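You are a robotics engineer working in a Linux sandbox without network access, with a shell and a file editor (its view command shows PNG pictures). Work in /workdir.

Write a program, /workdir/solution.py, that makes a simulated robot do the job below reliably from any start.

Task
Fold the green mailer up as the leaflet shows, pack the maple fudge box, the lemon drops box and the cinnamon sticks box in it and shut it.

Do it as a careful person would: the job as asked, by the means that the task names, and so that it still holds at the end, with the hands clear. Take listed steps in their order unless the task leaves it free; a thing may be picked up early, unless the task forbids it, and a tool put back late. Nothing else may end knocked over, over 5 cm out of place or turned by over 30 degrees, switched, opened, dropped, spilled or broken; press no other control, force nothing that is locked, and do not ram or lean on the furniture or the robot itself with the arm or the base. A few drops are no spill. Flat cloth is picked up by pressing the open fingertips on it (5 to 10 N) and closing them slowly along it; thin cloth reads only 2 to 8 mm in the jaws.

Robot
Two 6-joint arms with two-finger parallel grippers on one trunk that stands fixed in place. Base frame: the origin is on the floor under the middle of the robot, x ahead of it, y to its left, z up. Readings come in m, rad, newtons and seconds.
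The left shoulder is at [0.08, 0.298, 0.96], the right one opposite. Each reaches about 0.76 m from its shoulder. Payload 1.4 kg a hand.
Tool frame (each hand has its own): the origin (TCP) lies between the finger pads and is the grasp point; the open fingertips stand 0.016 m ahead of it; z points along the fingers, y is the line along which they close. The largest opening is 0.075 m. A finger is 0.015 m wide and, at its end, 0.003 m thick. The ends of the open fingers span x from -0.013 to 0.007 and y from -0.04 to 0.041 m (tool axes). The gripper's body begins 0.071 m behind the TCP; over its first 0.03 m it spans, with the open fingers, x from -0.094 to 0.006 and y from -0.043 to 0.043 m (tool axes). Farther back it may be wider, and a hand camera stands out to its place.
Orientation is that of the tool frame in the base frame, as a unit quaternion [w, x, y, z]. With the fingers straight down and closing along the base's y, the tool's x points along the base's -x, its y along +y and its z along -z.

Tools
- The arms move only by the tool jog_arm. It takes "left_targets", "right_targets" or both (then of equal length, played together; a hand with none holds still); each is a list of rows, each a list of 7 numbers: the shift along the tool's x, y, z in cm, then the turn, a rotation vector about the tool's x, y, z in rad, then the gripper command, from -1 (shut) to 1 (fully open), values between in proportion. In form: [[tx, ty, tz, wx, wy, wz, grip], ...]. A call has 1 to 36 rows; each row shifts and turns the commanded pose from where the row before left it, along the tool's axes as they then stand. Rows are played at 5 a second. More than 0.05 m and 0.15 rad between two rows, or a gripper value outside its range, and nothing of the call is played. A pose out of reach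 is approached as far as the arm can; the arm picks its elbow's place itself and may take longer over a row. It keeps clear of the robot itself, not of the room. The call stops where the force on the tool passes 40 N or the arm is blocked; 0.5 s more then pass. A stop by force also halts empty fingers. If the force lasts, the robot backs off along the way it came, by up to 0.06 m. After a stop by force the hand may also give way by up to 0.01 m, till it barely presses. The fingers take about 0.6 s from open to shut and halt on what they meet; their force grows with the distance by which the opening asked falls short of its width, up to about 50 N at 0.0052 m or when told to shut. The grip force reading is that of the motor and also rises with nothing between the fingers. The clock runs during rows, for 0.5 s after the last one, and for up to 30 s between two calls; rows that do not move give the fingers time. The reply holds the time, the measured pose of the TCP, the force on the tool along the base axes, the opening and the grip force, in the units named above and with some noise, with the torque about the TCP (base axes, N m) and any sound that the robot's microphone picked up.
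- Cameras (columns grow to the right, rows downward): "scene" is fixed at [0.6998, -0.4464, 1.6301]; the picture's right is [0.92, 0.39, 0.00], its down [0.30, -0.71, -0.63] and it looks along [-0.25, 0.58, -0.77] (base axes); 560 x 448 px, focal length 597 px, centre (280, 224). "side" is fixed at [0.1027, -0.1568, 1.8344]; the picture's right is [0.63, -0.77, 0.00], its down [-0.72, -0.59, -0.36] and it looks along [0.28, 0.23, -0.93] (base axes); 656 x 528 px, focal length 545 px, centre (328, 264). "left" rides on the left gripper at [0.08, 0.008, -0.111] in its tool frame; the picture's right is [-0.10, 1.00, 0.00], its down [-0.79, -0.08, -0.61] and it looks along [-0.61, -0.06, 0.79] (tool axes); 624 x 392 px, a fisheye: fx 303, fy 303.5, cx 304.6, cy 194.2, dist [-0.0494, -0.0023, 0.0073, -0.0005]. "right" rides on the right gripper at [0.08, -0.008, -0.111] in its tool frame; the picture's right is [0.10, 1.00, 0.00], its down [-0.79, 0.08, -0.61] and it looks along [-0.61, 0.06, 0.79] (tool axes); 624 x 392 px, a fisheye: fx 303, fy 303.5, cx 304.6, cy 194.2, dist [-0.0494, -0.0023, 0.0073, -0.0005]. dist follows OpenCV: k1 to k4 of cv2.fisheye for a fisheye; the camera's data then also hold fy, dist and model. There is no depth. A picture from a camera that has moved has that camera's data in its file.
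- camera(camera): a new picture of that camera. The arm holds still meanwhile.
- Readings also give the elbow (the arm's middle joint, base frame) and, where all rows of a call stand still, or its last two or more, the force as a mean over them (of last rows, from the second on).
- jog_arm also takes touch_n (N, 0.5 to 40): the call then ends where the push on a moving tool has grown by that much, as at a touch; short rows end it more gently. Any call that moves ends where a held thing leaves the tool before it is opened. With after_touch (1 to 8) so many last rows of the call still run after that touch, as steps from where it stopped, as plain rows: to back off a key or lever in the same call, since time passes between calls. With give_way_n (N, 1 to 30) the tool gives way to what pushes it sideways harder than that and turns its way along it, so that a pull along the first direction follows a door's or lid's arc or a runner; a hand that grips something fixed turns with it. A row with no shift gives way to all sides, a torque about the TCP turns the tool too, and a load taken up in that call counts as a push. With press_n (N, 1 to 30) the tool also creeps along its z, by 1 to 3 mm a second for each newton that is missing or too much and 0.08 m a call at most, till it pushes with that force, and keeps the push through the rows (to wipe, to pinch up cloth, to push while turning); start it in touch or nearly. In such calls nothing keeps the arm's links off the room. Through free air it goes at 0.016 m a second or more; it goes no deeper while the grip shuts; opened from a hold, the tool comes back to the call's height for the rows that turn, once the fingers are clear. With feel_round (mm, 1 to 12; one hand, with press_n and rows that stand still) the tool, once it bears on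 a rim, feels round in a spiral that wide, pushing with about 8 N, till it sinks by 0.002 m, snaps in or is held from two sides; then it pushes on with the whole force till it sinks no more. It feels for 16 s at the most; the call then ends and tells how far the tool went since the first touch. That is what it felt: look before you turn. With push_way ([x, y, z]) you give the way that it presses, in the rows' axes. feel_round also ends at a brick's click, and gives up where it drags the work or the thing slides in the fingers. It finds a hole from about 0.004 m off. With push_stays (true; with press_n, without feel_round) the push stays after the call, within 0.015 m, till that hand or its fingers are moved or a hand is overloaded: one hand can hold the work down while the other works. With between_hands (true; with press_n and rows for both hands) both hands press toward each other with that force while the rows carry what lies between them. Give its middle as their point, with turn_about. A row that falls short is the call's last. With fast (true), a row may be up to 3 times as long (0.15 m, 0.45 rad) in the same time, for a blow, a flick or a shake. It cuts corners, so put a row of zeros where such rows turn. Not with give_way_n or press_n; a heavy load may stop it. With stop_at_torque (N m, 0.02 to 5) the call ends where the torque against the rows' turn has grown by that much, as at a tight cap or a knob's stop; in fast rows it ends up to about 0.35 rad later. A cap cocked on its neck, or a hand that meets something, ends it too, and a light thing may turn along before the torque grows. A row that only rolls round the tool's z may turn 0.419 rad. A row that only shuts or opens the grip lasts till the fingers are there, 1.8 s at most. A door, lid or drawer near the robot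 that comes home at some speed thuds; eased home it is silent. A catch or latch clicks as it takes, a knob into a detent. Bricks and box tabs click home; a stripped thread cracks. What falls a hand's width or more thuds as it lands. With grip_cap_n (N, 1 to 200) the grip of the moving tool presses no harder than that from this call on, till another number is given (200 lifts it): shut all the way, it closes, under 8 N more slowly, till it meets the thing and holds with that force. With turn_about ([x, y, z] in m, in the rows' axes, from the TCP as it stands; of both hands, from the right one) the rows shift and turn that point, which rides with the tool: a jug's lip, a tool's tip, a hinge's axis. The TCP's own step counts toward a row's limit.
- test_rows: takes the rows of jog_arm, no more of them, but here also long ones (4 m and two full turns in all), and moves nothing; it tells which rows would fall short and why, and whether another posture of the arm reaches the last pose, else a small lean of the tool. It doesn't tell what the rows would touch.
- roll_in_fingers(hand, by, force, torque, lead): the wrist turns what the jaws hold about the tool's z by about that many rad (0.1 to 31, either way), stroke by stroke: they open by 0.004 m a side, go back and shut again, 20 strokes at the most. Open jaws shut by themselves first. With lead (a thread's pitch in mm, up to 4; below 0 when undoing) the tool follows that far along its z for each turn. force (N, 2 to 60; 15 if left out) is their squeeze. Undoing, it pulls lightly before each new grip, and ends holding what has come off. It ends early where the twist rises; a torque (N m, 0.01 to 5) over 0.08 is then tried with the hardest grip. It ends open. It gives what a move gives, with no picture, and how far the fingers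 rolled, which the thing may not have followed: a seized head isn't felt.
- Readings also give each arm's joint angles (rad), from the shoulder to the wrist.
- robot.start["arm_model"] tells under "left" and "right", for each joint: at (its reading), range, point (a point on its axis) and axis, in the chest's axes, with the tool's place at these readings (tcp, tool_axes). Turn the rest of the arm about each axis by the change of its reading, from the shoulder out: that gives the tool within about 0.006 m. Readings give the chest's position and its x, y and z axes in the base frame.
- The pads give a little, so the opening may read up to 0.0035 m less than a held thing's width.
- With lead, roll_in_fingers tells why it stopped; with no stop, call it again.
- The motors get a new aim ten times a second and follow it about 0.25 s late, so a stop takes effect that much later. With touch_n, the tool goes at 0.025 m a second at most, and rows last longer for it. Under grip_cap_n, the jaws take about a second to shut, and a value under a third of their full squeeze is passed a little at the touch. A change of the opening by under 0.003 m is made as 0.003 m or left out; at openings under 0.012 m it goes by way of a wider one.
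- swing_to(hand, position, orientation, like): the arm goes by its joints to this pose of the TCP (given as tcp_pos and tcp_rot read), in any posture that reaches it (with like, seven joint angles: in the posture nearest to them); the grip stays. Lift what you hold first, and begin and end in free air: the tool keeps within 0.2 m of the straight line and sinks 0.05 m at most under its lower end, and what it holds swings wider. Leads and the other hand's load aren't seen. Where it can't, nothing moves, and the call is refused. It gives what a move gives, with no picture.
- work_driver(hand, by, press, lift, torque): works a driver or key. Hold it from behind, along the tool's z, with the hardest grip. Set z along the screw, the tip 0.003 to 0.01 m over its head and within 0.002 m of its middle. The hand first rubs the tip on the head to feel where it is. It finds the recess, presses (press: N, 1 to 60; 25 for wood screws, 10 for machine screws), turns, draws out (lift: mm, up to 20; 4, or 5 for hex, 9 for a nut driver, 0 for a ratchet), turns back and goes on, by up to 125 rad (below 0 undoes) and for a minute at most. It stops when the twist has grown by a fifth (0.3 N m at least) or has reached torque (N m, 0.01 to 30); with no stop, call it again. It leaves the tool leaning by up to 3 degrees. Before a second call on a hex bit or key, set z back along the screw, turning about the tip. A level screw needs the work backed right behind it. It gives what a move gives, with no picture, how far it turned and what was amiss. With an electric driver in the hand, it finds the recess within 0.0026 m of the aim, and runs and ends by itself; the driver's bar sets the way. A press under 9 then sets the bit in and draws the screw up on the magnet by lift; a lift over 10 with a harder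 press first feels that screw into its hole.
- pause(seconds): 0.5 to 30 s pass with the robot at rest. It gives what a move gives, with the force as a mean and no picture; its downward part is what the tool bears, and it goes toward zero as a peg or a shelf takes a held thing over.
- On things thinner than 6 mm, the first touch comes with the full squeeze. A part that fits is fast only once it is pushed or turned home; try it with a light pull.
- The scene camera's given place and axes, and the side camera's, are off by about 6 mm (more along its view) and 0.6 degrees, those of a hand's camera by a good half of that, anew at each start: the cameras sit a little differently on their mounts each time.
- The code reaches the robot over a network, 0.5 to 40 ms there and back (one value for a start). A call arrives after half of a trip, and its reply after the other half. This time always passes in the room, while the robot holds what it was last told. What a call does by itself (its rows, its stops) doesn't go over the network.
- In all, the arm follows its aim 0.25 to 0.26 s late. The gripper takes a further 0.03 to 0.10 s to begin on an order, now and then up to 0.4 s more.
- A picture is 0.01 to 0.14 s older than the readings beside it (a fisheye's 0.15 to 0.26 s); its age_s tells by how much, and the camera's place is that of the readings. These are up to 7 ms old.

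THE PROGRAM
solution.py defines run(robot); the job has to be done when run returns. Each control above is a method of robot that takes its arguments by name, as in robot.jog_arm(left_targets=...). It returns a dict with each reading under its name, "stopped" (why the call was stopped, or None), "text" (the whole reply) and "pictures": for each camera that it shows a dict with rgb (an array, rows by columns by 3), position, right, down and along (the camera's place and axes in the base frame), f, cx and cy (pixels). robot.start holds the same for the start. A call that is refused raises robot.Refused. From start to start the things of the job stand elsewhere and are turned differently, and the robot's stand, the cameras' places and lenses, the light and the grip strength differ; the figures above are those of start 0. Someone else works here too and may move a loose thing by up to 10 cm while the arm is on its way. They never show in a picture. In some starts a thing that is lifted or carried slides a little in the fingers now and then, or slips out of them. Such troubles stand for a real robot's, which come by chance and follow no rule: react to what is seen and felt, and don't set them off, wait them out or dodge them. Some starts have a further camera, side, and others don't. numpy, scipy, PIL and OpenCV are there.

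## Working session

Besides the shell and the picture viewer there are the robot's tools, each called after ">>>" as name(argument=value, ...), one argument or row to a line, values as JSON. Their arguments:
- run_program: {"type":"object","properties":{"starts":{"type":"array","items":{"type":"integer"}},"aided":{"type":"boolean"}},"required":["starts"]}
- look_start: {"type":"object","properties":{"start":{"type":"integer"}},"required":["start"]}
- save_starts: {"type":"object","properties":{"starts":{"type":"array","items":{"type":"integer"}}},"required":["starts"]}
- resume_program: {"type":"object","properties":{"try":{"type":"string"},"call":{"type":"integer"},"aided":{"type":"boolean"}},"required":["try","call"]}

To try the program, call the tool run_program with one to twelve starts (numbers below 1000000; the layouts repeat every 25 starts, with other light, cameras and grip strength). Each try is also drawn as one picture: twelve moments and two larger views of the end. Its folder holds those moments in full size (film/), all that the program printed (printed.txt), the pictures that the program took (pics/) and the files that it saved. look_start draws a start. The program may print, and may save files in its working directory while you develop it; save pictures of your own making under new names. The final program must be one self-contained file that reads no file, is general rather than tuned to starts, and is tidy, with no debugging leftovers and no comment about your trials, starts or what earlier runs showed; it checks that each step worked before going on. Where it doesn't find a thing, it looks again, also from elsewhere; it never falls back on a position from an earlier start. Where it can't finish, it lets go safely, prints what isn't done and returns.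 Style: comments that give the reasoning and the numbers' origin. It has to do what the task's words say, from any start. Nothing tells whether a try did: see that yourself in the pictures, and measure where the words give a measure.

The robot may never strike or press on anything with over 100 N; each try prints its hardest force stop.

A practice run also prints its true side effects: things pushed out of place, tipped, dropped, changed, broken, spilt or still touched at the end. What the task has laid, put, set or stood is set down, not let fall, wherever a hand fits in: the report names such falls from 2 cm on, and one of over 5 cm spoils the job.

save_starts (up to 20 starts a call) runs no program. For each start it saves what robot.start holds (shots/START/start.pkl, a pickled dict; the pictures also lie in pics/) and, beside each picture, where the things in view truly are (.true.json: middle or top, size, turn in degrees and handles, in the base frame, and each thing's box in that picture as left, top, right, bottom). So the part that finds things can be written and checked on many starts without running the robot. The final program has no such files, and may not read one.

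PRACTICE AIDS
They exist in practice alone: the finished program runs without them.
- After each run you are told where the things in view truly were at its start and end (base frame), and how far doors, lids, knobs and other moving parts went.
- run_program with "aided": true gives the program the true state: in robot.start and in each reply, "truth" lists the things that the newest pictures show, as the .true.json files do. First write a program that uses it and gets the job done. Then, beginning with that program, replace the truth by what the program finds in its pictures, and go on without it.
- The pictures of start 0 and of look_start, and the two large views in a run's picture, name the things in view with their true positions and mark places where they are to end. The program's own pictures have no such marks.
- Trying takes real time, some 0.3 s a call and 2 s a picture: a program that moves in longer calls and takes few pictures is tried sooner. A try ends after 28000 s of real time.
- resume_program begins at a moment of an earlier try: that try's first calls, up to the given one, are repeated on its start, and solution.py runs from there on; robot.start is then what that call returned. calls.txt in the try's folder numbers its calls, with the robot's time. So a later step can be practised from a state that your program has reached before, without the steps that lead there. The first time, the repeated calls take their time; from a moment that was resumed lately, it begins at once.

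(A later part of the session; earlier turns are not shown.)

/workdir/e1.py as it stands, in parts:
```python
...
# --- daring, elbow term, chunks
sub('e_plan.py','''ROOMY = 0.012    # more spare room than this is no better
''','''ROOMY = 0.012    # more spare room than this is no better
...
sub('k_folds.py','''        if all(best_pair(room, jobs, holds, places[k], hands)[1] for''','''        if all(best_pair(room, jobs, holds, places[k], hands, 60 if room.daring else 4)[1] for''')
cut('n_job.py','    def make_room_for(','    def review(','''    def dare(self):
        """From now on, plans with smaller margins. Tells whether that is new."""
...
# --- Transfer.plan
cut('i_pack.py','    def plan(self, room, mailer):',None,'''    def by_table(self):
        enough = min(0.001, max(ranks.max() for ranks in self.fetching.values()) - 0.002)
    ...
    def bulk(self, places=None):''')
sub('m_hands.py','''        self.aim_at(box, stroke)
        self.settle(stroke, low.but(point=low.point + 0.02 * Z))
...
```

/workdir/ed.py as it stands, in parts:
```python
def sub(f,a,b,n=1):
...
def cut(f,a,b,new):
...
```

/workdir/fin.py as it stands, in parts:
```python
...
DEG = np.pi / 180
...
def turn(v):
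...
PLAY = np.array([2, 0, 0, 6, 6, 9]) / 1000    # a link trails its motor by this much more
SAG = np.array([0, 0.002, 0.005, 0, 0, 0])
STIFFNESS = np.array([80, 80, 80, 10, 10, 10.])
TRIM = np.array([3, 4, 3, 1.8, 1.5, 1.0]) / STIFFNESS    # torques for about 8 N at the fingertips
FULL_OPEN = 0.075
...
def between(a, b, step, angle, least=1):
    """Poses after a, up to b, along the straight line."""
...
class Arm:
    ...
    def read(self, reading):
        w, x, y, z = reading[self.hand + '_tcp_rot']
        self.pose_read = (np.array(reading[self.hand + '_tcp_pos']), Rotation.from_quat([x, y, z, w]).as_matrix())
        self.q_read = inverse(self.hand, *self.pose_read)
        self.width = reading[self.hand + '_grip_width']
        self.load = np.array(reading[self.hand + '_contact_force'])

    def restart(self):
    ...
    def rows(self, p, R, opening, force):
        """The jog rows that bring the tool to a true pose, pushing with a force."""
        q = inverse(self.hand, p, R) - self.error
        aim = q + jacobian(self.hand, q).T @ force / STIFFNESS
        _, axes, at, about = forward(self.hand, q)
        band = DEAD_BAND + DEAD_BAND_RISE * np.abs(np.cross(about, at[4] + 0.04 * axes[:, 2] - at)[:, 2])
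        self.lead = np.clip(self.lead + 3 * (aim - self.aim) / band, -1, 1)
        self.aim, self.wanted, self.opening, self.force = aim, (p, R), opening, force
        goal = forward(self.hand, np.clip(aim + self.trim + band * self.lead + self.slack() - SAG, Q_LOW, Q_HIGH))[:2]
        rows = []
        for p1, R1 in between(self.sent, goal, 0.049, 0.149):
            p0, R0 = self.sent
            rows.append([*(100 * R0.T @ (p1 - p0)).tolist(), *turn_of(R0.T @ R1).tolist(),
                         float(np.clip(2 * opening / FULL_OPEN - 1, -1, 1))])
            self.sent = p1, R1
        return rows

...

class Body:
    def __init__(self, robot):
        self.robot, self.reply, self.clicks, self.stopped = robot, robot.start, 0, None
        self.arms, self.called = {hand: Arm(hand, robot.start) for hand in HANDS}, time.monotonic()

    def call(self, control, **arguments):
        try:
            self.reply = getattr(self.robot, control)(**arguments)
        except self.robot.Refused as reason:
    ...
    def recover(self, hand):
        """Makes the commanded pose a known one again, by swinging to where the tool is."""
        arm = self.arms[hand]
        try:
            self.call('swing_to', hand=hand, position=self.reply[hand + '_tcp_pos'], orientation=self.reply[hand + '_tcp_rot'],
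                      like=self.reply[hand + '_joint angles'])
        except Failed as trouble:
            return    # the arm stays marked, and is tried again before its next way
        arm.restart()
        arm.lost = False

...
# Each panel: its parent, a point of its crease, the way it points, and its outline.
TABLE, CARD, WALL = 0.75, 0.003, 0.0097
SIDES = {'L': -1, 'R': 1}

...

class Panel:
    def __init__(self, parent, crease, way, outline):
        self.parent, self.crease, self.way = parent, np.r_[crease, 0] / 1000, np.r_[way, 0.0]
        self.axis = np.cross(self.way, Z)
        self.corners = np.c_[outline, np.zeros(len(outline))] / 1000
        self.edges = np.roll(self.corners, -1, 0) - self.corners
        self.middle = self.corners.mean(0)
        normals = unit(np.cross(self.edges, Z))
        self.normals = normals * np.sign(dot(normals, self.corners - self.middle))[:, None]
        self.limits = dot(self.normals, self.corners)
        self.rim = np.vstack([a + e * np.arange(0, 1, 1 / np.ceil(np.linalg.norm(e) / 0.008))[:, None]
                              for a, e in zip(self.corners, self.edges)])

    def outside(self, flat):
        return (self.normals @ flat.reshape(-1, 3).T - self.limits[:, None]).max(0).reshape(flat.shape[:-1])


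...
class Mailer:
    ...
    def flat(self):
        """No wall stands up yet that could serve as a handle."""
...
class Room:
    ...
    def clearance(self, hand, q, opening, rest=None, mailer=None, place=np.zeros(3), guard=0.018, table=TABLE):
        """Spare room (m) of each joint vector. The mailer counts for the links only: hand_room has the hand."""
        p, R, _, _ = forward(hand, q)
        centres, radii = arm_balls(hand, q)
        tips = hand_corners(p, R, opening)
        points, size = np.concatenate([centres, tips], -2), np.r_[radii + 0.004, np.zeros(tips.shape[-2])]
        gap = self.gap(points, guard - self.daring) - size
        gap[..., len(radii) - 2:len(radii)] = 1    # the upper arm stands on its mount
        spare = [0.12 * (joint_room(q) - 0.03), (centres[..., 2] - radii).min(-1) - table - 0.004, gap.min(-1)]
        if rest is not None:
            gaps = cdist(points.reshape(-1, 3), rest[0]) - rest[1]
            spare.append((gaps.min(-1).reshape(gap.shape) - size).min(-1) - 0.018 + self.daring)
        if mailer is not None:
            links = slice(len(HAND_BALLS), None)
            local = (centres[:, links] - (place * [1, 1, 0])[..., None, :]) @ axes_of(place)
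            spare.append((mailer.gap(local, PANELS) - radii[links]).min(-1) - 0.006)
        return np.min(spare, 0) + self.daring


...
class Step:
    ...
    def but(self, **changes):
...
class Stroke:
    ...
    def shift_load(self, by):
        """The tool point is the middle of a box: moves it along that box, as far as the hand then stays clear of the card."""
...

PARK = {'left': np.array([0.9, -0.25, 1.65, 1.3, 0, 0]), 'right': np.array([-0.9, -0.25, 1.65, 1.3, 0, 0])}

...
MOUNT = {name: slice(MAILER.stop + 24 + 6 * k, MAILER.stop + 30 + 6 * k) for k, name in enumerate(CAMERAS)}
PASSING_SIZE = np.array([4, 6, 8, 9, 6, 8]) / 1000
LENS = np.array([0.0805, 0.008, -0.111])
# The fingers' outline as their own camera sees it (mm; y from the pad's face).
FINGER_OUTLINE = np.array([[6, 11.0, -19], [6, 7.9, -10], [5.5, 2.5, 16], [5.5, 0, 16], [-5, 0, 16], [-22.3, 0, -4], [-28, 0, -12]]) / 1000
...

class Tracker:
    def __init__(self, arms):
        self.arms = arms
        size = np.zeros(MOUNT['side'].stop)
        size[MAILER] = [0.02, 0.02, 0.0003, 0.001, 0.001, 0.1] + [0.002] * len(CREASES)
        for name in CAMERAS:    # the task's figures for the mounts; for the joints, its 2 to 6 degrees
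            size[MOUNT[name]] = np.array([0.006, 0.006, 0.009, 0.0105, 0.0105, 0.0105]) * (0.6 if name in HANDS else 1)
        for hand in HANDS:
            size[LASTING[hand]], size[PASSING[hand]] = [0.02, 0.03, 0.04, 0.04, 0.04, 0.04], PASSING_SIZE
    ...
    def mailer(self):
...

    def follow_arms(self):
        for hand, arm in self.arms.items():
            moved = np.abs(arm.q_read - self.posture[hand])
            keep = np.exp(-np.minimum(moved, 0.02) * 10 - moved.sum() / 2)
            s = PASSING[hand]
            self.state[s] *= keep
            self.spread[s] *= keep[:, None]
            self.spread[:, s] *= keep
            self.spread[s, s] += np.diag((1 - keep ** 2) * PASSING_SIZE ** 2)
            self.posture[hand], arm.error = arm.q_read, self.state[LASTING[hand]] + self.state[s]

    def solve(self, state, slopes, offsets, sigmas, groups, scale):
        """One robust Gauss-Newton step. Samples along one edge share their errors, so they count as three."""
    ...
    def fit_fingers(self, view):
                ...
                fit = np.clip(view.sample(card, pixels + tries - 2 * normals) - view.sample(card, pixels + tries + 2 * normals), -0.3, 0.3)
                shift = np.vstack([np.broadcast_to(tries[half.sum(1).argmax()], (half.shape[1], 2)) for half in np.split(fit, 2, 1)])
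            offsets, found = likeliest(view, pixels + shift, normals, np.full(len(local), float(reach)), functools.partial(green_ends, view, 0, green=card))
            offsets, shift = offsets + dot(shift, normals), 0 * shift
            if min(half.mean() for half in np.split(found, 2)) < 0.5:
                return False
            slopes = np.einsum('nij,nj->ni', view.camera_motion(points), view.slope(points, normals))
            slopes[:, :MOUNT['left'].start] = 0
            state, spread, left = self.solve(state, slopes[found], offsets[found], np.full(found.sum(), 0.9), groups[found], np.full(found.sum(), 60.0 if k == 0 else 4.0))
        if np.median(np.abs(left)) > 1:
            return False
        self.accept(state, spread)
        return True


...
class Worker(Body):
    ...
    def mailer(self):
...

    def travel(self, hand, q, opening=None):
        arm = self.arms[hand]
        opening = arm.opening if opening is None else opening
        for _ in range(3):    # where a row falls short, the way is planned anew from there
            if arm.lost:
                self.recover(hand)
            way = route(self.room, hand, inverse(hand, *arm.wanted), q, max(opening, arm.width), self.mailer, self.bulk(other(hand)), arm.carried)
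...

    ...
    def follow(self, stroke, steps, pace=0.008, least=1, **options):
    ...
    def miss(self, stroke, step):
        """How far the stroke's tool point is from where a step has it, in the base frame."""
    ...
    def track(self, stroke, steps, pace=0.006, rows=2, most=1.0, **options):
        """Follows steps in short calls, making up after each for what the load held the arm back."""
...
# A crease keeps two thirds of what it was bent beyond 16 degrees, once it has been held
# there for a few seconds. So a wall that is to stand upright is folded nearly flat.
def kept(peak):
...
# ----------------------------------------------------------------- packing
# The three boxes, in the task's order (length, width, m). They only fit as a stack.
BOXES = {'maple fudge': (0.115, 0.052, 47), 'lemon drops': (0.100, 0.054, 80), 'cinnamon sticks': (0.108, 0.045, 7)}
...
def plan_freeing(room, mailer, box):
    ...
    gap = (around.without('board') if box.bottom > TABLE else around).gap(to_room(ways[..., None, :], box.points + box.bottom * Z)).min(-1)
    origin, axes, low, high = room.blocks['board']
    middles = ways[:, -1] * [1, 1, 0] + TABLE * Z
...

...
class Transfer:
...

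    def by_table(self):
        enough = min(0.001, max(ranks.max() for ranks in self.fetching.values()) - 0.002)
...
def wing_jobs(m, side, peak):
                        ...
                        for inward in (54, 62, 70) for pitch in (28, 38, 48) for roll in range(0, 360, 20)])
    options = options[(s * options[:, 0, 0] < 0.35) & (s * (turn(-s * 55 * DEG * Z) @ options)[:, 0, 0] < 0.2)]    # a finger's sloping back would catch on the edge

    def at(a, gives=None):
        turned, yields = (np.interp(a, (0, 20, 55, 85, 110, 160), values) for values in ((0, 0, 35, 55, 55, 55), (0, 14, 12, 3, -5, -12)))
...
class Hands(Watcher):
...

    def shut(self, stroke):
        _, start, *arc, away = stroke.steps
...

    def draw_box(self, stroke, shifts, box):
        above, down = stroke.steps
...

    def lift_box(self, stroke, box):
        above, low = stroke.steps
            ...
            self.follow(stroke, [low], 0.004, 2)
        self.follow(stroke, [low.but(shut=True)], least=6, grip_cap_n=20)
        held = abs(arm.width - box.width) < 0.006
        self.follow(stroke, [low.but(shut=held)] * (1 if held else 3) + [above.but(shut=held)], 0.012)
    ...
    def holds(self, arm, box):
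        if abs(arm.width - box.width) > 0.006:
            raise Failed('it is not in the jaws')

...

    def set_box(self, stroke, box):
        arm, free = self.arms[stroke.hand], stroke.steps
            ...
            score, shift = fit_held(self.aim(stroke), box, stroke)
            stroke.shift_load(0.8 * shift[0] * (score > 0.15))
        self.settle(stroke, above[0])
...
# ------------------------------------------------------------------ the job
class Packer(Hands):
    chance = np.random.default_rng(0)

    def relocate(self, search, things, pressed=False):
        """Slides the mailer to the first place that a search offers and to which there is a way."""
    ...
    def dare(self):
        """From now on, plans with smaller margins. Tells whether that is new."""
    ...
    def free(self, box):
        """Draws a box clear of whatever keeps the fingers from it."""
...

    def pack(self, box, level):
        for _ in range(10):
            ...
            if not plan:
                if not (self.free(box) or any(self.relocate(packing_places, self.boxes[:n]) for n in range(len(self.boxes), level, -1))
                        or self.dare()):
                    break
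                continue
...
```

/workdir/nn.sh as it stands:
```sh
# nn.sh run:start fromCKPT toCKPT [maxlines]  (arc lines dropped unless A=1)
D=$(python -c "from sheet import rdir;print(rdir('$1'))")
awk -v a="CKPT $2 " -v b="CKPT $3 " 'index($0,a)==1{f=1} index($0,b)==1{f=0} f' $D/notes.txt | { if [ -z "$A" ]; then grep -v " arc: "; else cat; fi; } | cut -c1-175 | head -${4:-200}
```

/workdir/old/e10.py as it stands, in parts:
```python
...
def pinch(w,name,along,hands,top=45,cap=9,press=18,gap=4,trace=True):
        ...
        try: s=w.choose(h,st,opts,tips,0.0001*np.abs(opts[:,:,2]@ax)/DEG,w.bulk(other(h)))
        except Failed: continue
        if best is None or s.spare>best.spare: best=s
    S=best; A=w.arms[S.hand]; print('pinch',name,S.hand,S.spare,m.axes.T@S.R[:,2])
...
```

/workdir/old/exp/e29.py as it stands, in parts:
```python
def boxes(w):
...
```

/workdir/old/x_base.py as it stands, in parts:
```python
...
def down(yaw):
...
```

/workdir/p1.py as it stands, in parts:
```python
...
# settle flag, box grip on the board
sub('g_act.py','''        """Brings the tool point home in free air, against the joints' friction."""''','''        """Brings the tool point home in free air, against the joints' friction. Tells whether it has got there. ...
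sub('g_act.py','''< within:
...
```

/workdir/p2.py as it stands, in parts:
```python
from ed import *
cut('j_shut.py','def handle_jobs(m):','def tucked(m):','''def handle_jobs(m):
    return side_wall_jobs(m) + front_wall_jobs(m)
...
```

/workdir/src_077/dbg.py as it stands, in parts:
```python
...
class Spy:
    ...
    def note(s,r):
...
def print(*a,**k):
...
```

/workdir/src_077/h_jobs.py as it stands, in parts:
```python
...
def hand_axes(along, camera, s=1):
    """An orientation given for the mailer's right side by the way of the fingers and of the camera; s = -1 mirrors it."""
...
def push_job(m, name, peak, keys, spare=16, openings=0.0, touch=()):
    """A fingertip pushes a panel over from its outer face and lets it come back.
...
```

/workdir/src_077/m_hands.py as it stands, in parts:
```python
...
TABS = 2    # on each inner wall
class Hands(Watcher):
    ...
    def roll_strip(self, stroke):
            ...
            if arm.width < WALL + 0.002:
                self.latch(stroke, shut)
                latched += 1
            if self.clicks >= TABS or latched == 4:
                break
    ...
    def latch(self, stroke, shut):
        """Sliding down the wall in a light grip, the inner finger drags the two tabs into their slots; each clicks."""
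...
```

```bash
cd /workdir && cat > e2.py <<'E'
from ed import *
def doc(f,head,text):
    ind=' '*(len(head)-len(head.lstrip())+4); sub(f,head+'\n',head+'\n'+ind+'"""'+text+'"""\n'+('\n' if head.startswith('class') else ''))
sub('b_move.py',"'_contact_force'])\n","'_contact_force'])    #D\n")
sub('b_move.py',"""        except Failed as trouble:
            print('refused', trouble)    #D
""","""        except Failed:
""")
sub('i_pack.py',"origin, axes, low, high = room.blocks['board']","origin, axes, _, high = room.blocks['board']")
doc('b_move.py','class Body:','Both arms, and every call to the robot.')
doc('d_mailer.py','class Panel:','A convex piece of the blank, as it lies flat.')
doc('f_see.py','class Tracker:','The Kalman filter.')
doc('f_see.py','    def follow_arms(self):',"As an arm moves on, the passing part of its errors is forgotten.")
doc('g_act.py','    def travel(self, hand, q, opening=None):','Takes an arm through free air to a posture, and checks that it has got there.')
doc('i_pack.py','    def by_table(self):','The nearest spot that one grip can bring the box to, and from which another can take it into the mailer.')
doc('m_hands.py','    def shut(self, stroke):',"A hand that lags by 0.02 m has a wing or the tuck caught on a wall, and backs out rather than force it.")
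doc('m_hands.py','    def draw_box(self, stroke, shifts, box):','Slides a box over what it lies on, under pressing fingertips.')
doc('m_hands.py','    def lift_box(self, stroke, box):',"The open fingers feel for the top that the box lies on, since heights are known to 0.005 m only; then they take it across its width.")
doc('m_hands.py','    def set_box(self, stroke, box):','The jaws open only once the box is pressed lightly on what is to bear it, so it never falls.')
sub('n_job.py','''class Packer(Hands):
    chance''','''class Packer(Hands):
    """The steps of the job. Each is looked at afterwards, and tried anew where it has not worked."""

    chance''')
doc('n_job.py','    def pack(self, box, level):','Works on a box until the pictures show it inside the mailer.')
sub('n_job.py','''                if not (self.free(box) or any(self.relocate(packing_places, self.boxes[:n]) for n in range(len(self.boxes), level, -1))
                        or self.dare()):
''','''                moves = (self.relocate(packing_places, self.boxes[:n]) for n in range(len(self.boxes), level, -1))
                if not (self.free(box) or any(moves) or self.dare()):
''')
sub('n_job.py','''    except Failed as trouble:
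        print(f'Stopped, since''','''    except Exception as trouble:    # whatever it is, the hands still have to let go
        print(f'Stopped, since''')
# origins of numbers
sub('b_move.py','''SAG = np.array([0, 0.002, 0.005, 0, 0, 0])
STIFFNESS = np.array([80, 80, 80, 10, 10, 10.])
''','''SAG = np.array([0, 0.002, 0.005, 0, 0, 0])    # under the arm's own weight
STIFFNESS = np.array([80, 80, 80, 10, 10, 10.])    # N m per rad: the force read, over the joints' lag, when pressing on the table
''')
sub('b_move.py','between(self.sent, goal, 0.049, 0.149):','between(self.sent, goal, 0.049, 0.149):    # just under the limits of a row')
sub('d_mailer.py','TABLE, CARD, WALL = 0.75, 0.003, 0.0097\n',"TABLE, CARD, WALL = 0.75, 0.003, 0.0097    # the table's height; the thickness of card, and of a side wall with the ears in it\n")
sub('i_pack.py','# The three boxes, in the task\'s order (length, width, m). They only fit as a stack.',"# The three boxes, in the task's order: length, width and hue (degrees), as the pictures show them. They only fit as a stack.")
sub('f_see.py','PASSING_SIZE = np.array([4, 6, 8, 9, 6, 8]) / 1000\nLENS = np.array([0.0805, 0.008, -0.111])\n',
 "PASSING_SIZE = np.array([4, 6, 8, 9, 6, 8]) / 1000    # rad; the scatter of fits to a thing that lies still\nLENS = np.array([0.0805, 0.008, -0.111])    # a hand camera's place in tool axes, as the task gives it\n")
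sub('e_plan.py','''The mailer counts for the links only: hand_room has the hand."""''','''The mailer counts for the links only: hand_room has the hand.

        A joint's room counts as it would on a lever of 0.12 m; 0.03 rad of it are kept for the readings' errors."""''')
sub('e_plan.py','''PARK = {''','''# High and out to the side: clear of the table, of the other arm and of the fixed cameras' view.
PARK = {''')
sub('h_jobs.py','''# there for a few seconds. So a wall that is to stand upright is folded nearly flat.''','''# there for a few seconds (a line fitted to peak and rest angles). So a wall that is to stand
# upright is folded nearly flat. Spots on a panel are given in mm, as on the flat blank.''')
sub('m_hands.py',"self.follow(stroke, [low.but(shut=True)], least=6, grip_cap_n=20)\n","self.follow(stroke, [low.but(shut=True)], least=6, grip_cap_n=20)    # holds a box by its very end without crushing it\n")
sub('m_hands.py',"        if abs(arm.width - box.width) > 0.006:\n            raise","        if abs(arm.width - box.width) > 0.006:    # the pads give by up to 0.0035 m\n            raise")
sub('m_hands.py',"stroke.shift_load(0.8 * shift[0] * (score > 0.15))","stroke.shift_load(0.8 * shift[0] * (score > 0.15))    # not in full, since the fit itself errs by about 0.004 m")
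sub('j_shut.py','''    options = options[(s * options[:, 0, 0] < 0.35) & (s * (turn(-s * 55 * DEG * Z) @ options)[:, 0, 0] < 0.2)]    # a finger's sloping back would catch on the edge
''','''    # a finger's sloping back would catch on the edge
    options = options[(s * options[:, 0, 0] < 0.35) & (s * (turn(-s * 55 * DEG * Z) @ options)[:, 0, 0] < 0.2)]
''')
sub('f_see.py','''            state, spread, left = self.solve(state, slopes[found], offsets[found], np.full(found.sum(), 0.9), groups[found], np.full(found.sum(), 60.0 if k == 0 else 4.0))
''','''            sigmas, scale = (np.full(found.sum(), size) for size in (0.9, 60.0 if k == 0 else 4.0))    # pixels
            state, spread, left = self.solve(state, slopes[found], offsets[found], sigmas, groups[found], scale)
''')
E
python e2.py; python mkf.py fin.py; python chk.py fin.py | head -4 | cut -c1-400; python lint.py fin.py; awk 'length>160{print FILENAME": "FNR": "$0}' fin.py; grep -n -i "run \|trial\|start [0-9]\|layout\|debug\|truth" fin.py | head; grep -n -A3 "def squeeze_anew\|def latch" fin.py | head -12; grep -n "for k in range(8)\|for k in range(7)" fin.py; grep -h -B2 "^Stopped" runs/077_*/notes.txt | grep -v "^--" | cut -c1-130 | head -50
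```

```text
2930 lines
no doc: cut_blank(18) rim_samples(13) Box(8) run(12) call(9) gap(9) pose(14) project(9) rays(8) look_round(8) release(8) go(10)
long lines 1 161
["print(f'While taking the camera round: {trouble}.')", "print(f'While putting the {box.name} box back: {trouble}.')", "print(f'While moving the mailer: {trouble}.')", "print(f'While looking: {trouble}.')", "print(f'While folding the {fold.name}: {trouble}.')", "print(f'While drawing the {box.name} box clear: {trouble}.')", "print(f'While packing the {box.name} box: {trouble}.')", "print(f'While t
unknown self attrs {'chance'}
unused globals ['Panel', 'run']
unused methods []
unused attrs []
fin.py: 1703:     return [push_job(m, name, peak, [(a, s * 129, y, hand_axes(along, camera, s)) for a, y, along, camera in keys], 20, (0.05, 0.05, 0.05, 0.038, 0.026), touch)]
323:RAIL = np.array([[-96, -58, -71], [9, 58, -55]]) / 1000    # the plate and racks that the fingers run on
2638:    def squeeze_anew(self, stroke, shut, deeper):
2639-        """The inner wall's edge has caught on the floor. A hand that leans inward pushes it with the fingertip, low down, and lifts it as it comes upright."""
2640-        arm, side = self.arms[stroke.hand], np.sign(shut.point[0])
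2641-        arm.trim, width = np.zeros(6), arm.width
--
2649:    def latch(self, stroke, shut):
2650-        """Sliding down the wall in a light grip, the inner finger drags the two tabs into their slots; each clicks."""
2651-        self.follow(stroke, [shut.but(shut=False, opening=WALL + 0.006)], least=3)
2652-        self.follow(stroke, [shut], least=7, grip_cap_n=14)
2570:        for k in range(8):
2624:        for k in range(7):
  120 rolled: off [1 -1 3] w 62.8 F [-3 -3 11]  moved [-5 -6 1]
  lag left 13 [0.01 0.04 0 -0.04 -0.04 -0.01]
Stopped: stopped in row 3 (left hand): the force on the tool passed its limit a
  lag left 17 [0.01 0.05 0.02 -0.07 -0.05 -0.02]
Stopped: stopped in row 3 (left hand): the force on the tool passed its limit a
  KEY 579 heard click, click
  lag left 42 [0 0.14 0.05 -0.16 0 0]
Stopped: stopped in row 1 (left hand): the force on the tool passed its limit a
  1110 arc: off [-1 -1 -1] w 47.7 F [-2 0 6] Ft [-2 4 -3] lid=54 moved [6 18 -2]
  lag left 14 [0 0 0.02 0.01 0.04 0.01]
Stopped: stopped in row 2 (left hand): the held thing left the tool; the comman
  lag right 116 [0 0.08 0.08 0.15 0 0.02]
  lag left 21 [-0.02 0 -0.01 -0.05 -0.04 0.02]
Stopped: stopped in row 3 (right hand): the arm was blocked (hand on something 
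  145 rolled: off [0 0 -1] w 61.8 F [1 1 14] Ft [-7 -1 0]  moved [12 -9 -1]
  lag left 20 [0.01 0.03 0.04 -0.07 0 -0.01]
Stopped: stopped in row 3 (left hand): the held thing left the tool; the comman
  lag left 18 [0.01 0.03 0.04 -0.07 0.01 -0.01]
Stopped: stopped in row 3 (left hand): the held thing left the tool; the comman
  911 down27 clicks 0 g 21.0: off [-3 -1 -12] w 10.2 F [1 -1 24] Ft [11 -4 -15] topR=76 innerR=104 moved [3 9 -1]
  lag right 33 [0.03 0.26 -0.5 0.47 -0.1 -0.08]
Stopped: stopped in row 2 (right hand): the force on the tool passed its limit 
  925 down27 clicks 0 g 26.3: off [-4 -3 -12] w 9.9 F [8 -2 23] Ft [-11 6 -12] topR=79 innerR=102 moved [4 9 0]
  lag right 37 [0.03 0.26 -0.48 0.45 -0.05 -0.04]
Stopped: stopped in row 2 (right hand): the force on the tool passed its limit 
  KEY 787 heard click, click
  lag right 64 [0.04 0.13 0.06 -0.11 0.05 -0.04]
Stopped: stopped in row 1 (right hand): the force on the tool passed its limit 
    along 42 elbow 0.24
  lag right 21 [-0.01 0.05 -0.04 0.04 0 0]
Stopped: stopped in row 2 (right hand): the force on the tool passed its limit 
  776 shut: off [-8 4 2] w 8.7 F [-5 3 0] topR=59 innerR=121
  lag right 96 [0.02 0.2 0.07 -0.22 0.07 0]
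Stopped: stopped in row 1 (right hand): the force on the tool passed its limit 
  KEY 781 heard click, click
  lag right 49 [0.02 0.12 0.04 -0.12 0.05 -0.01]
Stopped: stopped in row 1 (right hand): the force on the tool passed its limit 
  822 down27 clicks 0 g 25.7: off [-4 0 -12] w 9.2 F [2 -1 23] Ft [0 2 -14]  moved [-10 1 1]
  lag right 17 [0.05 0.12 -0.3 0.29 -0.12 -0.04]
Stopped: stopped in row 2 (right hand): the force on the tool passed its limit 
  127 rolled: off [-2 1 2] w 59.7 F [-1 -3 12]  moved [14 9 -2]
  lag left 21 [0.03 0.06 0.01 -0.01 -0.04 -0.02]
Stopped: stopped in row 1 (left hand): the force on the tool passed its limit a
  763 down27 clicks 0 g 32.0: off [1 -2 -10] w 9.2 F [7 -6 33] Ft [-3 1 -20] topR=70 innerR=110 moved [10 15 -1]
  lag right 18 [0.04 0.11 -0.28 0.31 -0.1 -0.04]
Stopped: stopped in row 1 (right hand): the arm was blocked; the commanded pose
  777 down27 clicks 0 g 21.3: off [3 -1 -10] w 9.9 F [8 -3 22] Ft [-26 21 -16] topL=76 innerL=104 topR=78 innerR=103 moved [13 14 
  lag right 12 [0.03 0.12 -0.29 0.29 -0.09 -0.06]
Stopped: stopped in row 2 (right hand): the force on the tool passed its limit 
   look 41 right 1  [1 -4 -1] [-5 7 1] 
```

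```bash
cd /workdir && for d in runs/077_*; do echo $d $(grep -E "^--- outer|^ +[0-9]+ (down[0-9]+ clicks|rock|shut: .* w (9|8|1[0-9]|2[0-9])\.)" $d/notes.txt | sed -E 's/^--- outer (.).*/| \1/; s/ +[0-9]+ down([0-9]+) clicks ([0-9]).*/d\1c\2/; s/ +[0-9]+ rock.*/rock/; s/ +[0-9]+ shut.* w ([0-9.]+).*/w\1/'); done; grep -c "^--- " runs/077_*/notes.txt | tr '\n' ' '; A=0 sh nn.sh 77:96 B2 Br 40 | cut -c1-170
```

```text
runs/077_start60 | L w9.0 d15c2 | R w9.3 d27c2
runs/077_start62 | L w8.9 d12c2 | R w9.2 d24c2
runs/077_start67 | L w9.0 d15c2 | R w9.3 d21c2
runs/077_start77 | L w17.7 rock w8.4 d15c2 | R w9.6 d27c0 rock w8.7 d27c0 rock w8.7 d6c2
runs/077_start79 | L w9.1 d18c2 | R w16.0 rock w8.7 d24c2
runs/077_start83 | L w16.3 rock w8.2 d15c2 | R w8.8 d6c2
runs/077_start84 | L w17.3 rock w8.5 d18c2 | R w17.9 rock w8.7 d27c0 rock w8.7 d27c2
runs/077_start86 | L w9.0 d15c2 | R w17.7 rock w8.8 d21c2
runs/077_start88 | L w9.0 d15c2 | R w9.2 d27c0 rock w9.0 d27c2
runs/077_start94 | L w17.2 rock w8.6 d18c2 | R w17.4 rock w9.1 d27c2
runs/077_start96 | L w8.9 d15c2 | R w17.5 rock w8.6 d27c0 rock w8.6 d27c0 rock w8.6 d27c2
runs/077_start97 | L w8.8 d12c2 | R w9.2 d27c0 rock w8.6 d6c2
runs/077_start60/notes.txt:27 runs/077_start62/notes.txt:24 runs/077_start67/notes.txt:24 runs/077_start77/notes.txt:23 runs/077_start79/notes.txt:24 runs/077_start83/notes.txt:26 runs/077_start84/notes.txt:26 runs/077_start86/notes.txt:25 runs/077_start88/notes.txt:24 runs/077_start94/notes.txt:25 runs/077_start96/notes.txt:24 runs/077_start97/notes.txt:25 CKPT B2 call 696 clock 994.1 wall 1455
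--- outer R roll_strip right 3
   look 699 right 1  [2 -1 1] [-17 7 1] 
table -0.0005
  704 arc: off [5 0 -3] F [3 -3 0]  moved [12 15 -1]
  705 arc: off [14 1 -9] F [5 -2 -4] Ft [-3 0 0] innerR=11 moved [12 16 -1]
  707 arc: off [-4 1 -1] F [3 -1 -4] Ft [-3 1 -2] topR=8 innerR=33 moved [10 16 -1]
  710 arc: off [-6 -2 0] F [2 0 -4] outerR=13 innerR=30 moved [10 15 -1]
  713 arc: off [-1 -3 -2] F [3 -1 -4] outerR=26 topR=11 innerR=36 moved [10 15 -1]
  717 arc: off [-4 -1 3] F [4 -6 0] Ft [-2 3 0] outerR=65 topR=6 innerR=25 moved [10 15 -1]
  721 arc: off [6 1 -4] F [7 -6 0] outerR=90 topR=8 innerR=28 moved [10 15 -1]
  726 arc: off [-5 0 2] F [-4 6 -1] Ft [4 -7 -2] outerR=74 topR=3 innerR=18 moved [10 15 -1]
  730 arc: off [-3 2 3] F [-2 1 2] outerR=49 topR=1 innerR=14 moved [10 15 -1]
  732 arc: off [-2 0 0] F [1 0 2]  moved [10 15 -1]
  735 arc: off [1 -4 -7] w 30.0 F [1 -1 -4] outerR=65 moved [10 15 -1]
  737 arc: off [4 0 -1] w 59.7 F [5 -7 0] Ft [-1 3 0] outerR=84 moved [10 15 -1]
  739 arc: off [9 0 -1] w 74.9 F [8 -7 2] Ft [-5 6 0] outerR=90 topR=10 innerR=28 moved [10 15 -1]
  740 arc: off [12 0 2] rot [-1 -3 0] w 74.6 F [9 -5 3] Ft [-4 2 -2] topR=26 innerR=36 moved [10 15 -1]
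  742 arc: off [-12 2 0] w 74.9 F [8 -6 2] topR=62 moved [10 15 -1]
  744 arc: off [-10 1 0] w 74.9 F [0 0 3] Ft [-3 3 -1] topR=82 moved [10 15 -1]
  745 arc: off [-7 0 0] w 60.1 F [0 -1 3] beR=91 outerR=89 topR=95 innerR=38 moved [10 15 -1]
  746 arc: off [-11 2 3] w 48.2 F [5 -5 2] Ft [-5 6 0] topR=98 innerR=46 moved [10 15 -1]
  747 arc: off [-15 1 3] rot [0 3 0] w 36.6 F [-2 -1 1] Ft [-3 5 0] innerR=53 moved [11 15 -1]
  748 arc: off [-3 -1 2] w 18.8 F [8 -6 2] feR=91 outerR=90 topR=84 innerR=82 moved [11 14 -2]
  750 shut: off [-3 -1 2] w 17.5 F [3 -3 5] topR=80 innerR=87 moved [11 14 -2]
  752 rock: off [5 2 7] w 13.2 F [13 -10 2] topR=67 innerR=113 moved [10 15 -1]
  753 shut: off [0 2 3] w 8.6 F [-5 6 0] topR=59 innerR=120 moved [10 15 -1]
  763 down27 clicks 0 g 32.0: off [1 -2 -10] w 9.2 F [7 -6 33] Ft [-3 1 -20] topR=70 innerR=110 moved [10 15 -1]
  lag right 18 [0.04 0.11 -0.28 0.31 -0.1 -0.04]
Stopped: stopped in row 1 (right hand): the arm was blocked; the commanded pose
  766 rock: off [14 -2 9] w 8.9 F [13 -9 -4] topR=68 innerR=112 TILT9 moved [26 10 -2]
  767 shut: off [15 -5 -1] rot [-2 -4 -2] w 8.6 F [-9 10 -6] topR=66 innerR=114 TILT8 moved [27 9 -3]
  777 down27 clicks 0 g 21.3: off [3 -1 -10] w 9.9 F [8 -3 22] Ft [-26 21 -16] topL=76 innerL=104 topR=78 innerR=103 moved [13 14 -1]
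  lag right 12 [0.03 0.12 -0.29 0.29 -0.09 -0.06]
Stopped: stopped in row 2 (right hand): the force on the tool passed its limit 
  780 rock: off [-1 5 -2] w 9.6 F [15 -10 0]  TILT5 moved [10 15 0]
  781 shut: off [4 1 -16] w 8.6 F [-8 9 -5]  TILT4 moved [13 13 -1]
  KEY 791 heard click, click
  791 down27 clicks 2 g 28.2: off [0 -1 -13] w 9.9 F [5 -1 22] Ft [11 -13 -13] topR=80 innerR=101 moved [11 14 0]
   798 see0 260/303 ['outer R 90'] [-18 6 1]  | 
```

```bash
cd /workdir && for d in runs/076_* runs/077_*; do awk -v d=${d#runs/} '/^--- outer/{s=$3} /clicks [0-9] g/{ if (s=="R") print d, $0}' $d/notes.txt; done | sed -E 's/moved.*//; s/  +/ /g; s/_start/:/' | cut -c1-140; echo; for d in runs/077_*; do awk -v d=${d#runs/} '/^--- outer/{s=$3} /clicks [0-9] g/{ if (s=="L") print d, $0}' $d/notes.txt; done | sed -E 's/moved.*//; s/  +/ /g; s/_start/:/' | cut -c1-140 | head -6
```

```text
076:62 683 down21 clicks 2 g 17.0: off [1 -1 -6] w 10.0 F [0 0 23] Ft [6 -4 -11] topR=81 innerR=99 
076:75 755 down27 clicks 0 g 17.3: off [3 -2 -18] w 10.1 F [7 -3 18] Ft [5 -4 -9] topR=73 innerR=107 
076:75 769 down27 clicks 0 g 26.9: off [-3 -4 -18] w 9.4 F [8 -8 18] Ft [-3 3 -7] topR=78 innerR=102 
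076:75 781 down24 clicks 2 g 25.7: off [-1 -2 -16] w 9.6 F [5 0 12] Ft [2 -3 -4] topR=80 innerR=101 
076:78 783 down6 clicks 2 g 13.6: off [-1 3 -3] w 9.6 F [6 -5 1] Ft [-4 5 0] topR=81 innerR=99 
076:83 674 down27 clicks 0 g 32.0: off [-4 -2 -10] w 9.5 F [2 -4 26] Ft [-14 14 -13] topR=71 innerR=109 
076:83 688 down27 clicks 0 g 28.3: off [-3 -3 -15] w 9.9 F [2 0 21] Ft [15 -15 -12] 
076:83 701 down27 clicks 0 g 25.0: off [-1 -7 -16] w 9.9 F [2 -2 20] Ft [12 -10 -11] topL=78 innerL=102 topR=76 innerR=104 
076:83 714 down27 clicks 0 g 29.2: off [-2 -5 -15] w 9.5 F [1 1 20] Ft [13 -12 -12] topL=75 innerL=105 
076:83 751 down6 clicks 2 g 20.3: off [0 1 -1] w 9.2 F [7 -5 -2] topR=78 
076:90 735 down24 clicks 2 g 15.7: off [-1 -1 -13] w 9.9 F [0 3 17] Ft [6 -6 -7] topR=80 innerR=100 
076:92 694 down27 clicks 0 g 25.7: off [1 -3 -8] w 9.5 F [6 -6 30] Ft [1 -3 -20] 
076:92 707 down27 clicks 0 g 31.3: off [2 1 -10] w 9.2 F [8 -4 30] Ft [-13 7 -16] topR=70 innerR=110 
076:92 720 down27 clicks 2 g 16.9: off [5 -3 -10] w 11.0 F [5 -3 23] Ft [-31 27 -14] topR=80 innerR=100 
076:95 743 down21 clicks 2 g 18.3: off [1 1 -8] w 9.9 F [-1 2 19] Ft [2 1 -10] topR=80 innerR=100 
076:96 736 down6 clicks 2 g 20.5: off [0 -1 -4] w 9.6 F [10 -6 0] Ft [5 -4 -1] topR=82 innerR=98 
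076:97 795 down27 clicks 0 g 25.1: off [3 -1 -10] w 9.4 F [5 0 29] Ft [2 -1 -17] topR=70 innerR=110 
076:97 809 down27 clicks 0 g 22.9: off [0 -2 -19] w 9.6 F [4 1 12] Ft [17 -19 -5] topL=76 innerL=105 topR=73 innerR=107 
076:97 820 down24 clicks 2 g 15.9: off [1 -1 -9] w 10.0 F [0 2 21] Ft [-10 9 -8] topL=73 innerL=107 topR=80 innerR=101 
076:98 686 down6 clicks 2 g 13.6: off [-2 4 -5] w 9.7 F [3 -3 0] Ft [-7 7 1] topR=82 innerR=99 
076:99 693 down27 clicks 0 g 28.6: off [-5 -2 -10] w 9.1 F [4 -2 24] Ft [-3 3 -14] 
076:99 705 down27 clicks 2 g 20.2: off [-5 -1 -7] w 9.5 F [2 -1 24] Ft [9 -9 -16] topR=80 innerR=101 
077:60 762 down27 clicks 2 g 22.2: off [1 1 -11] w 9.5 F [3 1 26] Ft [16 -14 -15] topR=80 innerR=100 
077:62 694 down24 clicks 2 g 13.0: off [4 0 -9] w 10.0 F [3 -3 18] Ft [4 -2 -9] topR=81 innerR=99 
077:67 644 down21 clicks 2 g 18.5: off [2 -1 -6] w 9.9 F [0 -1 19] Ft [-14 14 -7] topR=80 innerR=101 
077:77 911 down27 clicks 0 g 21.0: off [-3 -1 -12] w 10.2 F [1 -1 24] Ft [11 -4 -15] topR=76 innerR=104 
077:77 925 down27 clicks 0 g 26.3: off [-4 -3 -12] w 9.9 F [8 -2 23] Ft [-11 6 -12] topR=79 innerR=102 
077:77 931 down6 clicks 2 g 23.5: off [-7 0 -3] w 9.0 F [12 -7 0] TILT2 
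077:79 788 down24 clicks 2 g 13.3: off [-7 7 -17] w 9.9 F [2 0 0] topR=84 innerR=96 
077:83 706 down6 clicks 2 g 14.5: off [0 0 -5] w 9.9 F [8 -7 1] Ft [5 -2 -1] topR=81 innerR=99 
077:84 787 down27 clicks 0 g 15.2: off [-9 4 -1] w 9.7 F [3 -1 3] topR=77 innerR=103
077:84 799 down27 clicks 2 g 16.9: off [-6 -2 -14] w 10.2 F [4 -4 23] Ft [4 -2 -10] topR=80 innerR=101 
077:86 782 down21 clicks 2 g 13.0: off [-5 7 -16] w 10.0 F [2 -1 1] topR=84 innerR=96 
077:88 822 down27 clicks 0 g 25.7: off [-4 0 -12] w 9.2 F [2 -1 23] Ft [0 2 -14] 
077:88 838 down27 clicks 2 g 21.5: off [-4 -4 -12] w 9.9 F [10 -7 23] Ft [-5 3 -14] topR=80 innerR=100 
077:94 886 down27 clicks 2 g 24.4: off [-7 0 -11] w 9.6 F [6 -5 30] Ft [16 -11 -23] topR=80 innerR=100 
077:96 763 down27 clicks 0 g 32.0: off [1 -2 -10] w 9.2 F [7 -6 33] Ft [-3 1 -20] topR=70 innerR=110 
077:96 777 down27 clicks 0 g 21.3: off [3 -1 -10] w 9.9 F [8 -3 22] Ft [-26 21 -16] topL=76 innerL=104 topR=78 innerR=103 
077:96 791 down27 clicks 2 g 28.2: off [0 -1 -13] w 9.9 F [5 -1 22] Ft [11 -13 -13] topR=80 innerR=101 
077:97 770 down27 clicks 0 g 23.1: off [-3 0 -10] w 9.6 F [2 0 25] Ft [8 -6 -15] topR=73 innerR=107 
077:97 775 down6 clicks 2 g 14.7: off [-6 2 -3] w 9.2 F [8 -7 -2] 

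077:60 580 down15 clicks 2 g 35.8: off [-2 -1 1] w 9.3 F [-2 -2 3] topL=82 innerL=99 
077:62 523 down12 clicks 2 g 20.9: off [-3 -3 1] w 9.6 F [-1 -7 24] Ft [-3 5 -15] topL=80 innerL=101 
077:67 477 down15 clicks 2 g 21.2: off [-4 -1 0] w 9.9 F [0 -3 24] Ft [-2 2 -15] topL=81 innerL=100 
077:77 741 down15 clicks 2 g 17.4: off [-1 -1 -3] w 9.9 F [-3 -2 24] Ft [2 6 -16] back=86 topL=80 innerL=101 
077:79 609 down18 clicks 2 g 19.6: off [-5 -1 -3] w 9.9 F [0 2 21] Ft [1 2 -10] topL=80 innerL=101 outerR=0 
077:83 545 down15 clicks 2 g 13.2: off [-2 1 -2] w 10.2 F [-5 -3 21] Ft [2 5 -13] topL=80 innerL=100 awk: fatal: cannot open file `runs/076_start60/notes.txt' for reading: No such file or directory
```

```bash
cd /workdir && cat > e3.py <<'E'
from ed import *
cut('m_hands.py','    def latch(self, stroke, shut):','    def shut(self, stroke):','''    def latch(self, stroke, shut, lightly):
        """Sliding down the wall in a light grip, the inner finger drags the two tabs into their slots; each clicks.

        The wall grows 0.001 m thicker as they go in. Jaws that are asked for 0.008 m allow that, and then press with about 15 N."""
        grip = shut.but(shut=False, opening=0.008) if lightly else shut
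        self.follow(stroke, [shut.but(shut=False, opening=WALL + 0.006)], least=3)
        self.follow(stroke, [grip], least=7, grip_cap_n=14)
        self.note(f'light {lightly} g {self.reply[stroke.hand+"_grip_force"]}', stroke, shut)
        for depth in np.arange(0.006, 0.028, 0.003):
            if self.clicks >= TABS or not self.track(stroke, [grip.but(point=grip.point - depth * Z, force=-4 * Z)], most=2):
                break
        self.note(f'down{depth*1000:.0f} clicks {self.clicks} g {self.reply[stroke.hand+"_grip_force"]}', stroke, shut)
        if self.clicks < TABS:    # takes the push off where the hand stands, lest it lift the mailer
            self.arms[stroke.hand].trim = np.zeros(6)
            self.follow(stroke, [grip.but(point=grip.point - (self.miss(stroke, grip) + stroke.shift)[2] * Z)], least=2)

''')
sub('m_hands.py','''                self.latch(stroke, shut)
''','''                self.latch(stroke, shut, latched % 2 == 0)
''')
sub('m_hands.py','if self.clicks >= TABS or latched == 4:','if self.clicks >= TABS or latched == 6:')
sub('m_hands.py','''        for k in range(7):
            self.follow(stroke, [shut], least=6''','''        for k in range(9):
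            self.follow(stroke, [shut], least=6''')
sub('h_jobs.py','''    return [push_job(m, name, peak, [(a, s * 129, y, hand_axes(along, camera, s)) for a, y, along, camera in keys], 20, (0.05, 0.05, 0.05, 0.038, 0.026), touch)]
''','''    openings = 0.05, 0.05, 0.05, 0.038, 0.026
    return [push_job(m, name, peak, [(a, s * 129, y, hand_axes(along, camera, s)) for a, y, along, camera in keys], 20, openings, touch)]
''')
E
rm -rf src_077t; cp -r src src_077t; python e3.py && sh mk.sh x_run.py && rm -rf src_078 && cp -r src src_078
cat > lat.sh <<'E'
for d in runs/$1_*; do echo ${d#runs/} $(grep -E "^--- outer|^ +[0-9]+ (down[0-9]+ clicks|rock|shut: .* w (9|8|1[0-9]|2[0-9])\.)|^Stopped" $d/notes.txt | sed -E 's/^--- outer (.).*/| \1/; s/ +[0-9]+ down([0-9]+) clicks ([0-9]) g ([0-9]+).*/d\1c\2g\3/; s/ +[0-9]+ rock.*/rock/; s/ +[0-9]+ shut.* w ([0-9.]+).*/w\1/; s/^Stopped.*/!/'); done
E
```

```text
(no output)
```

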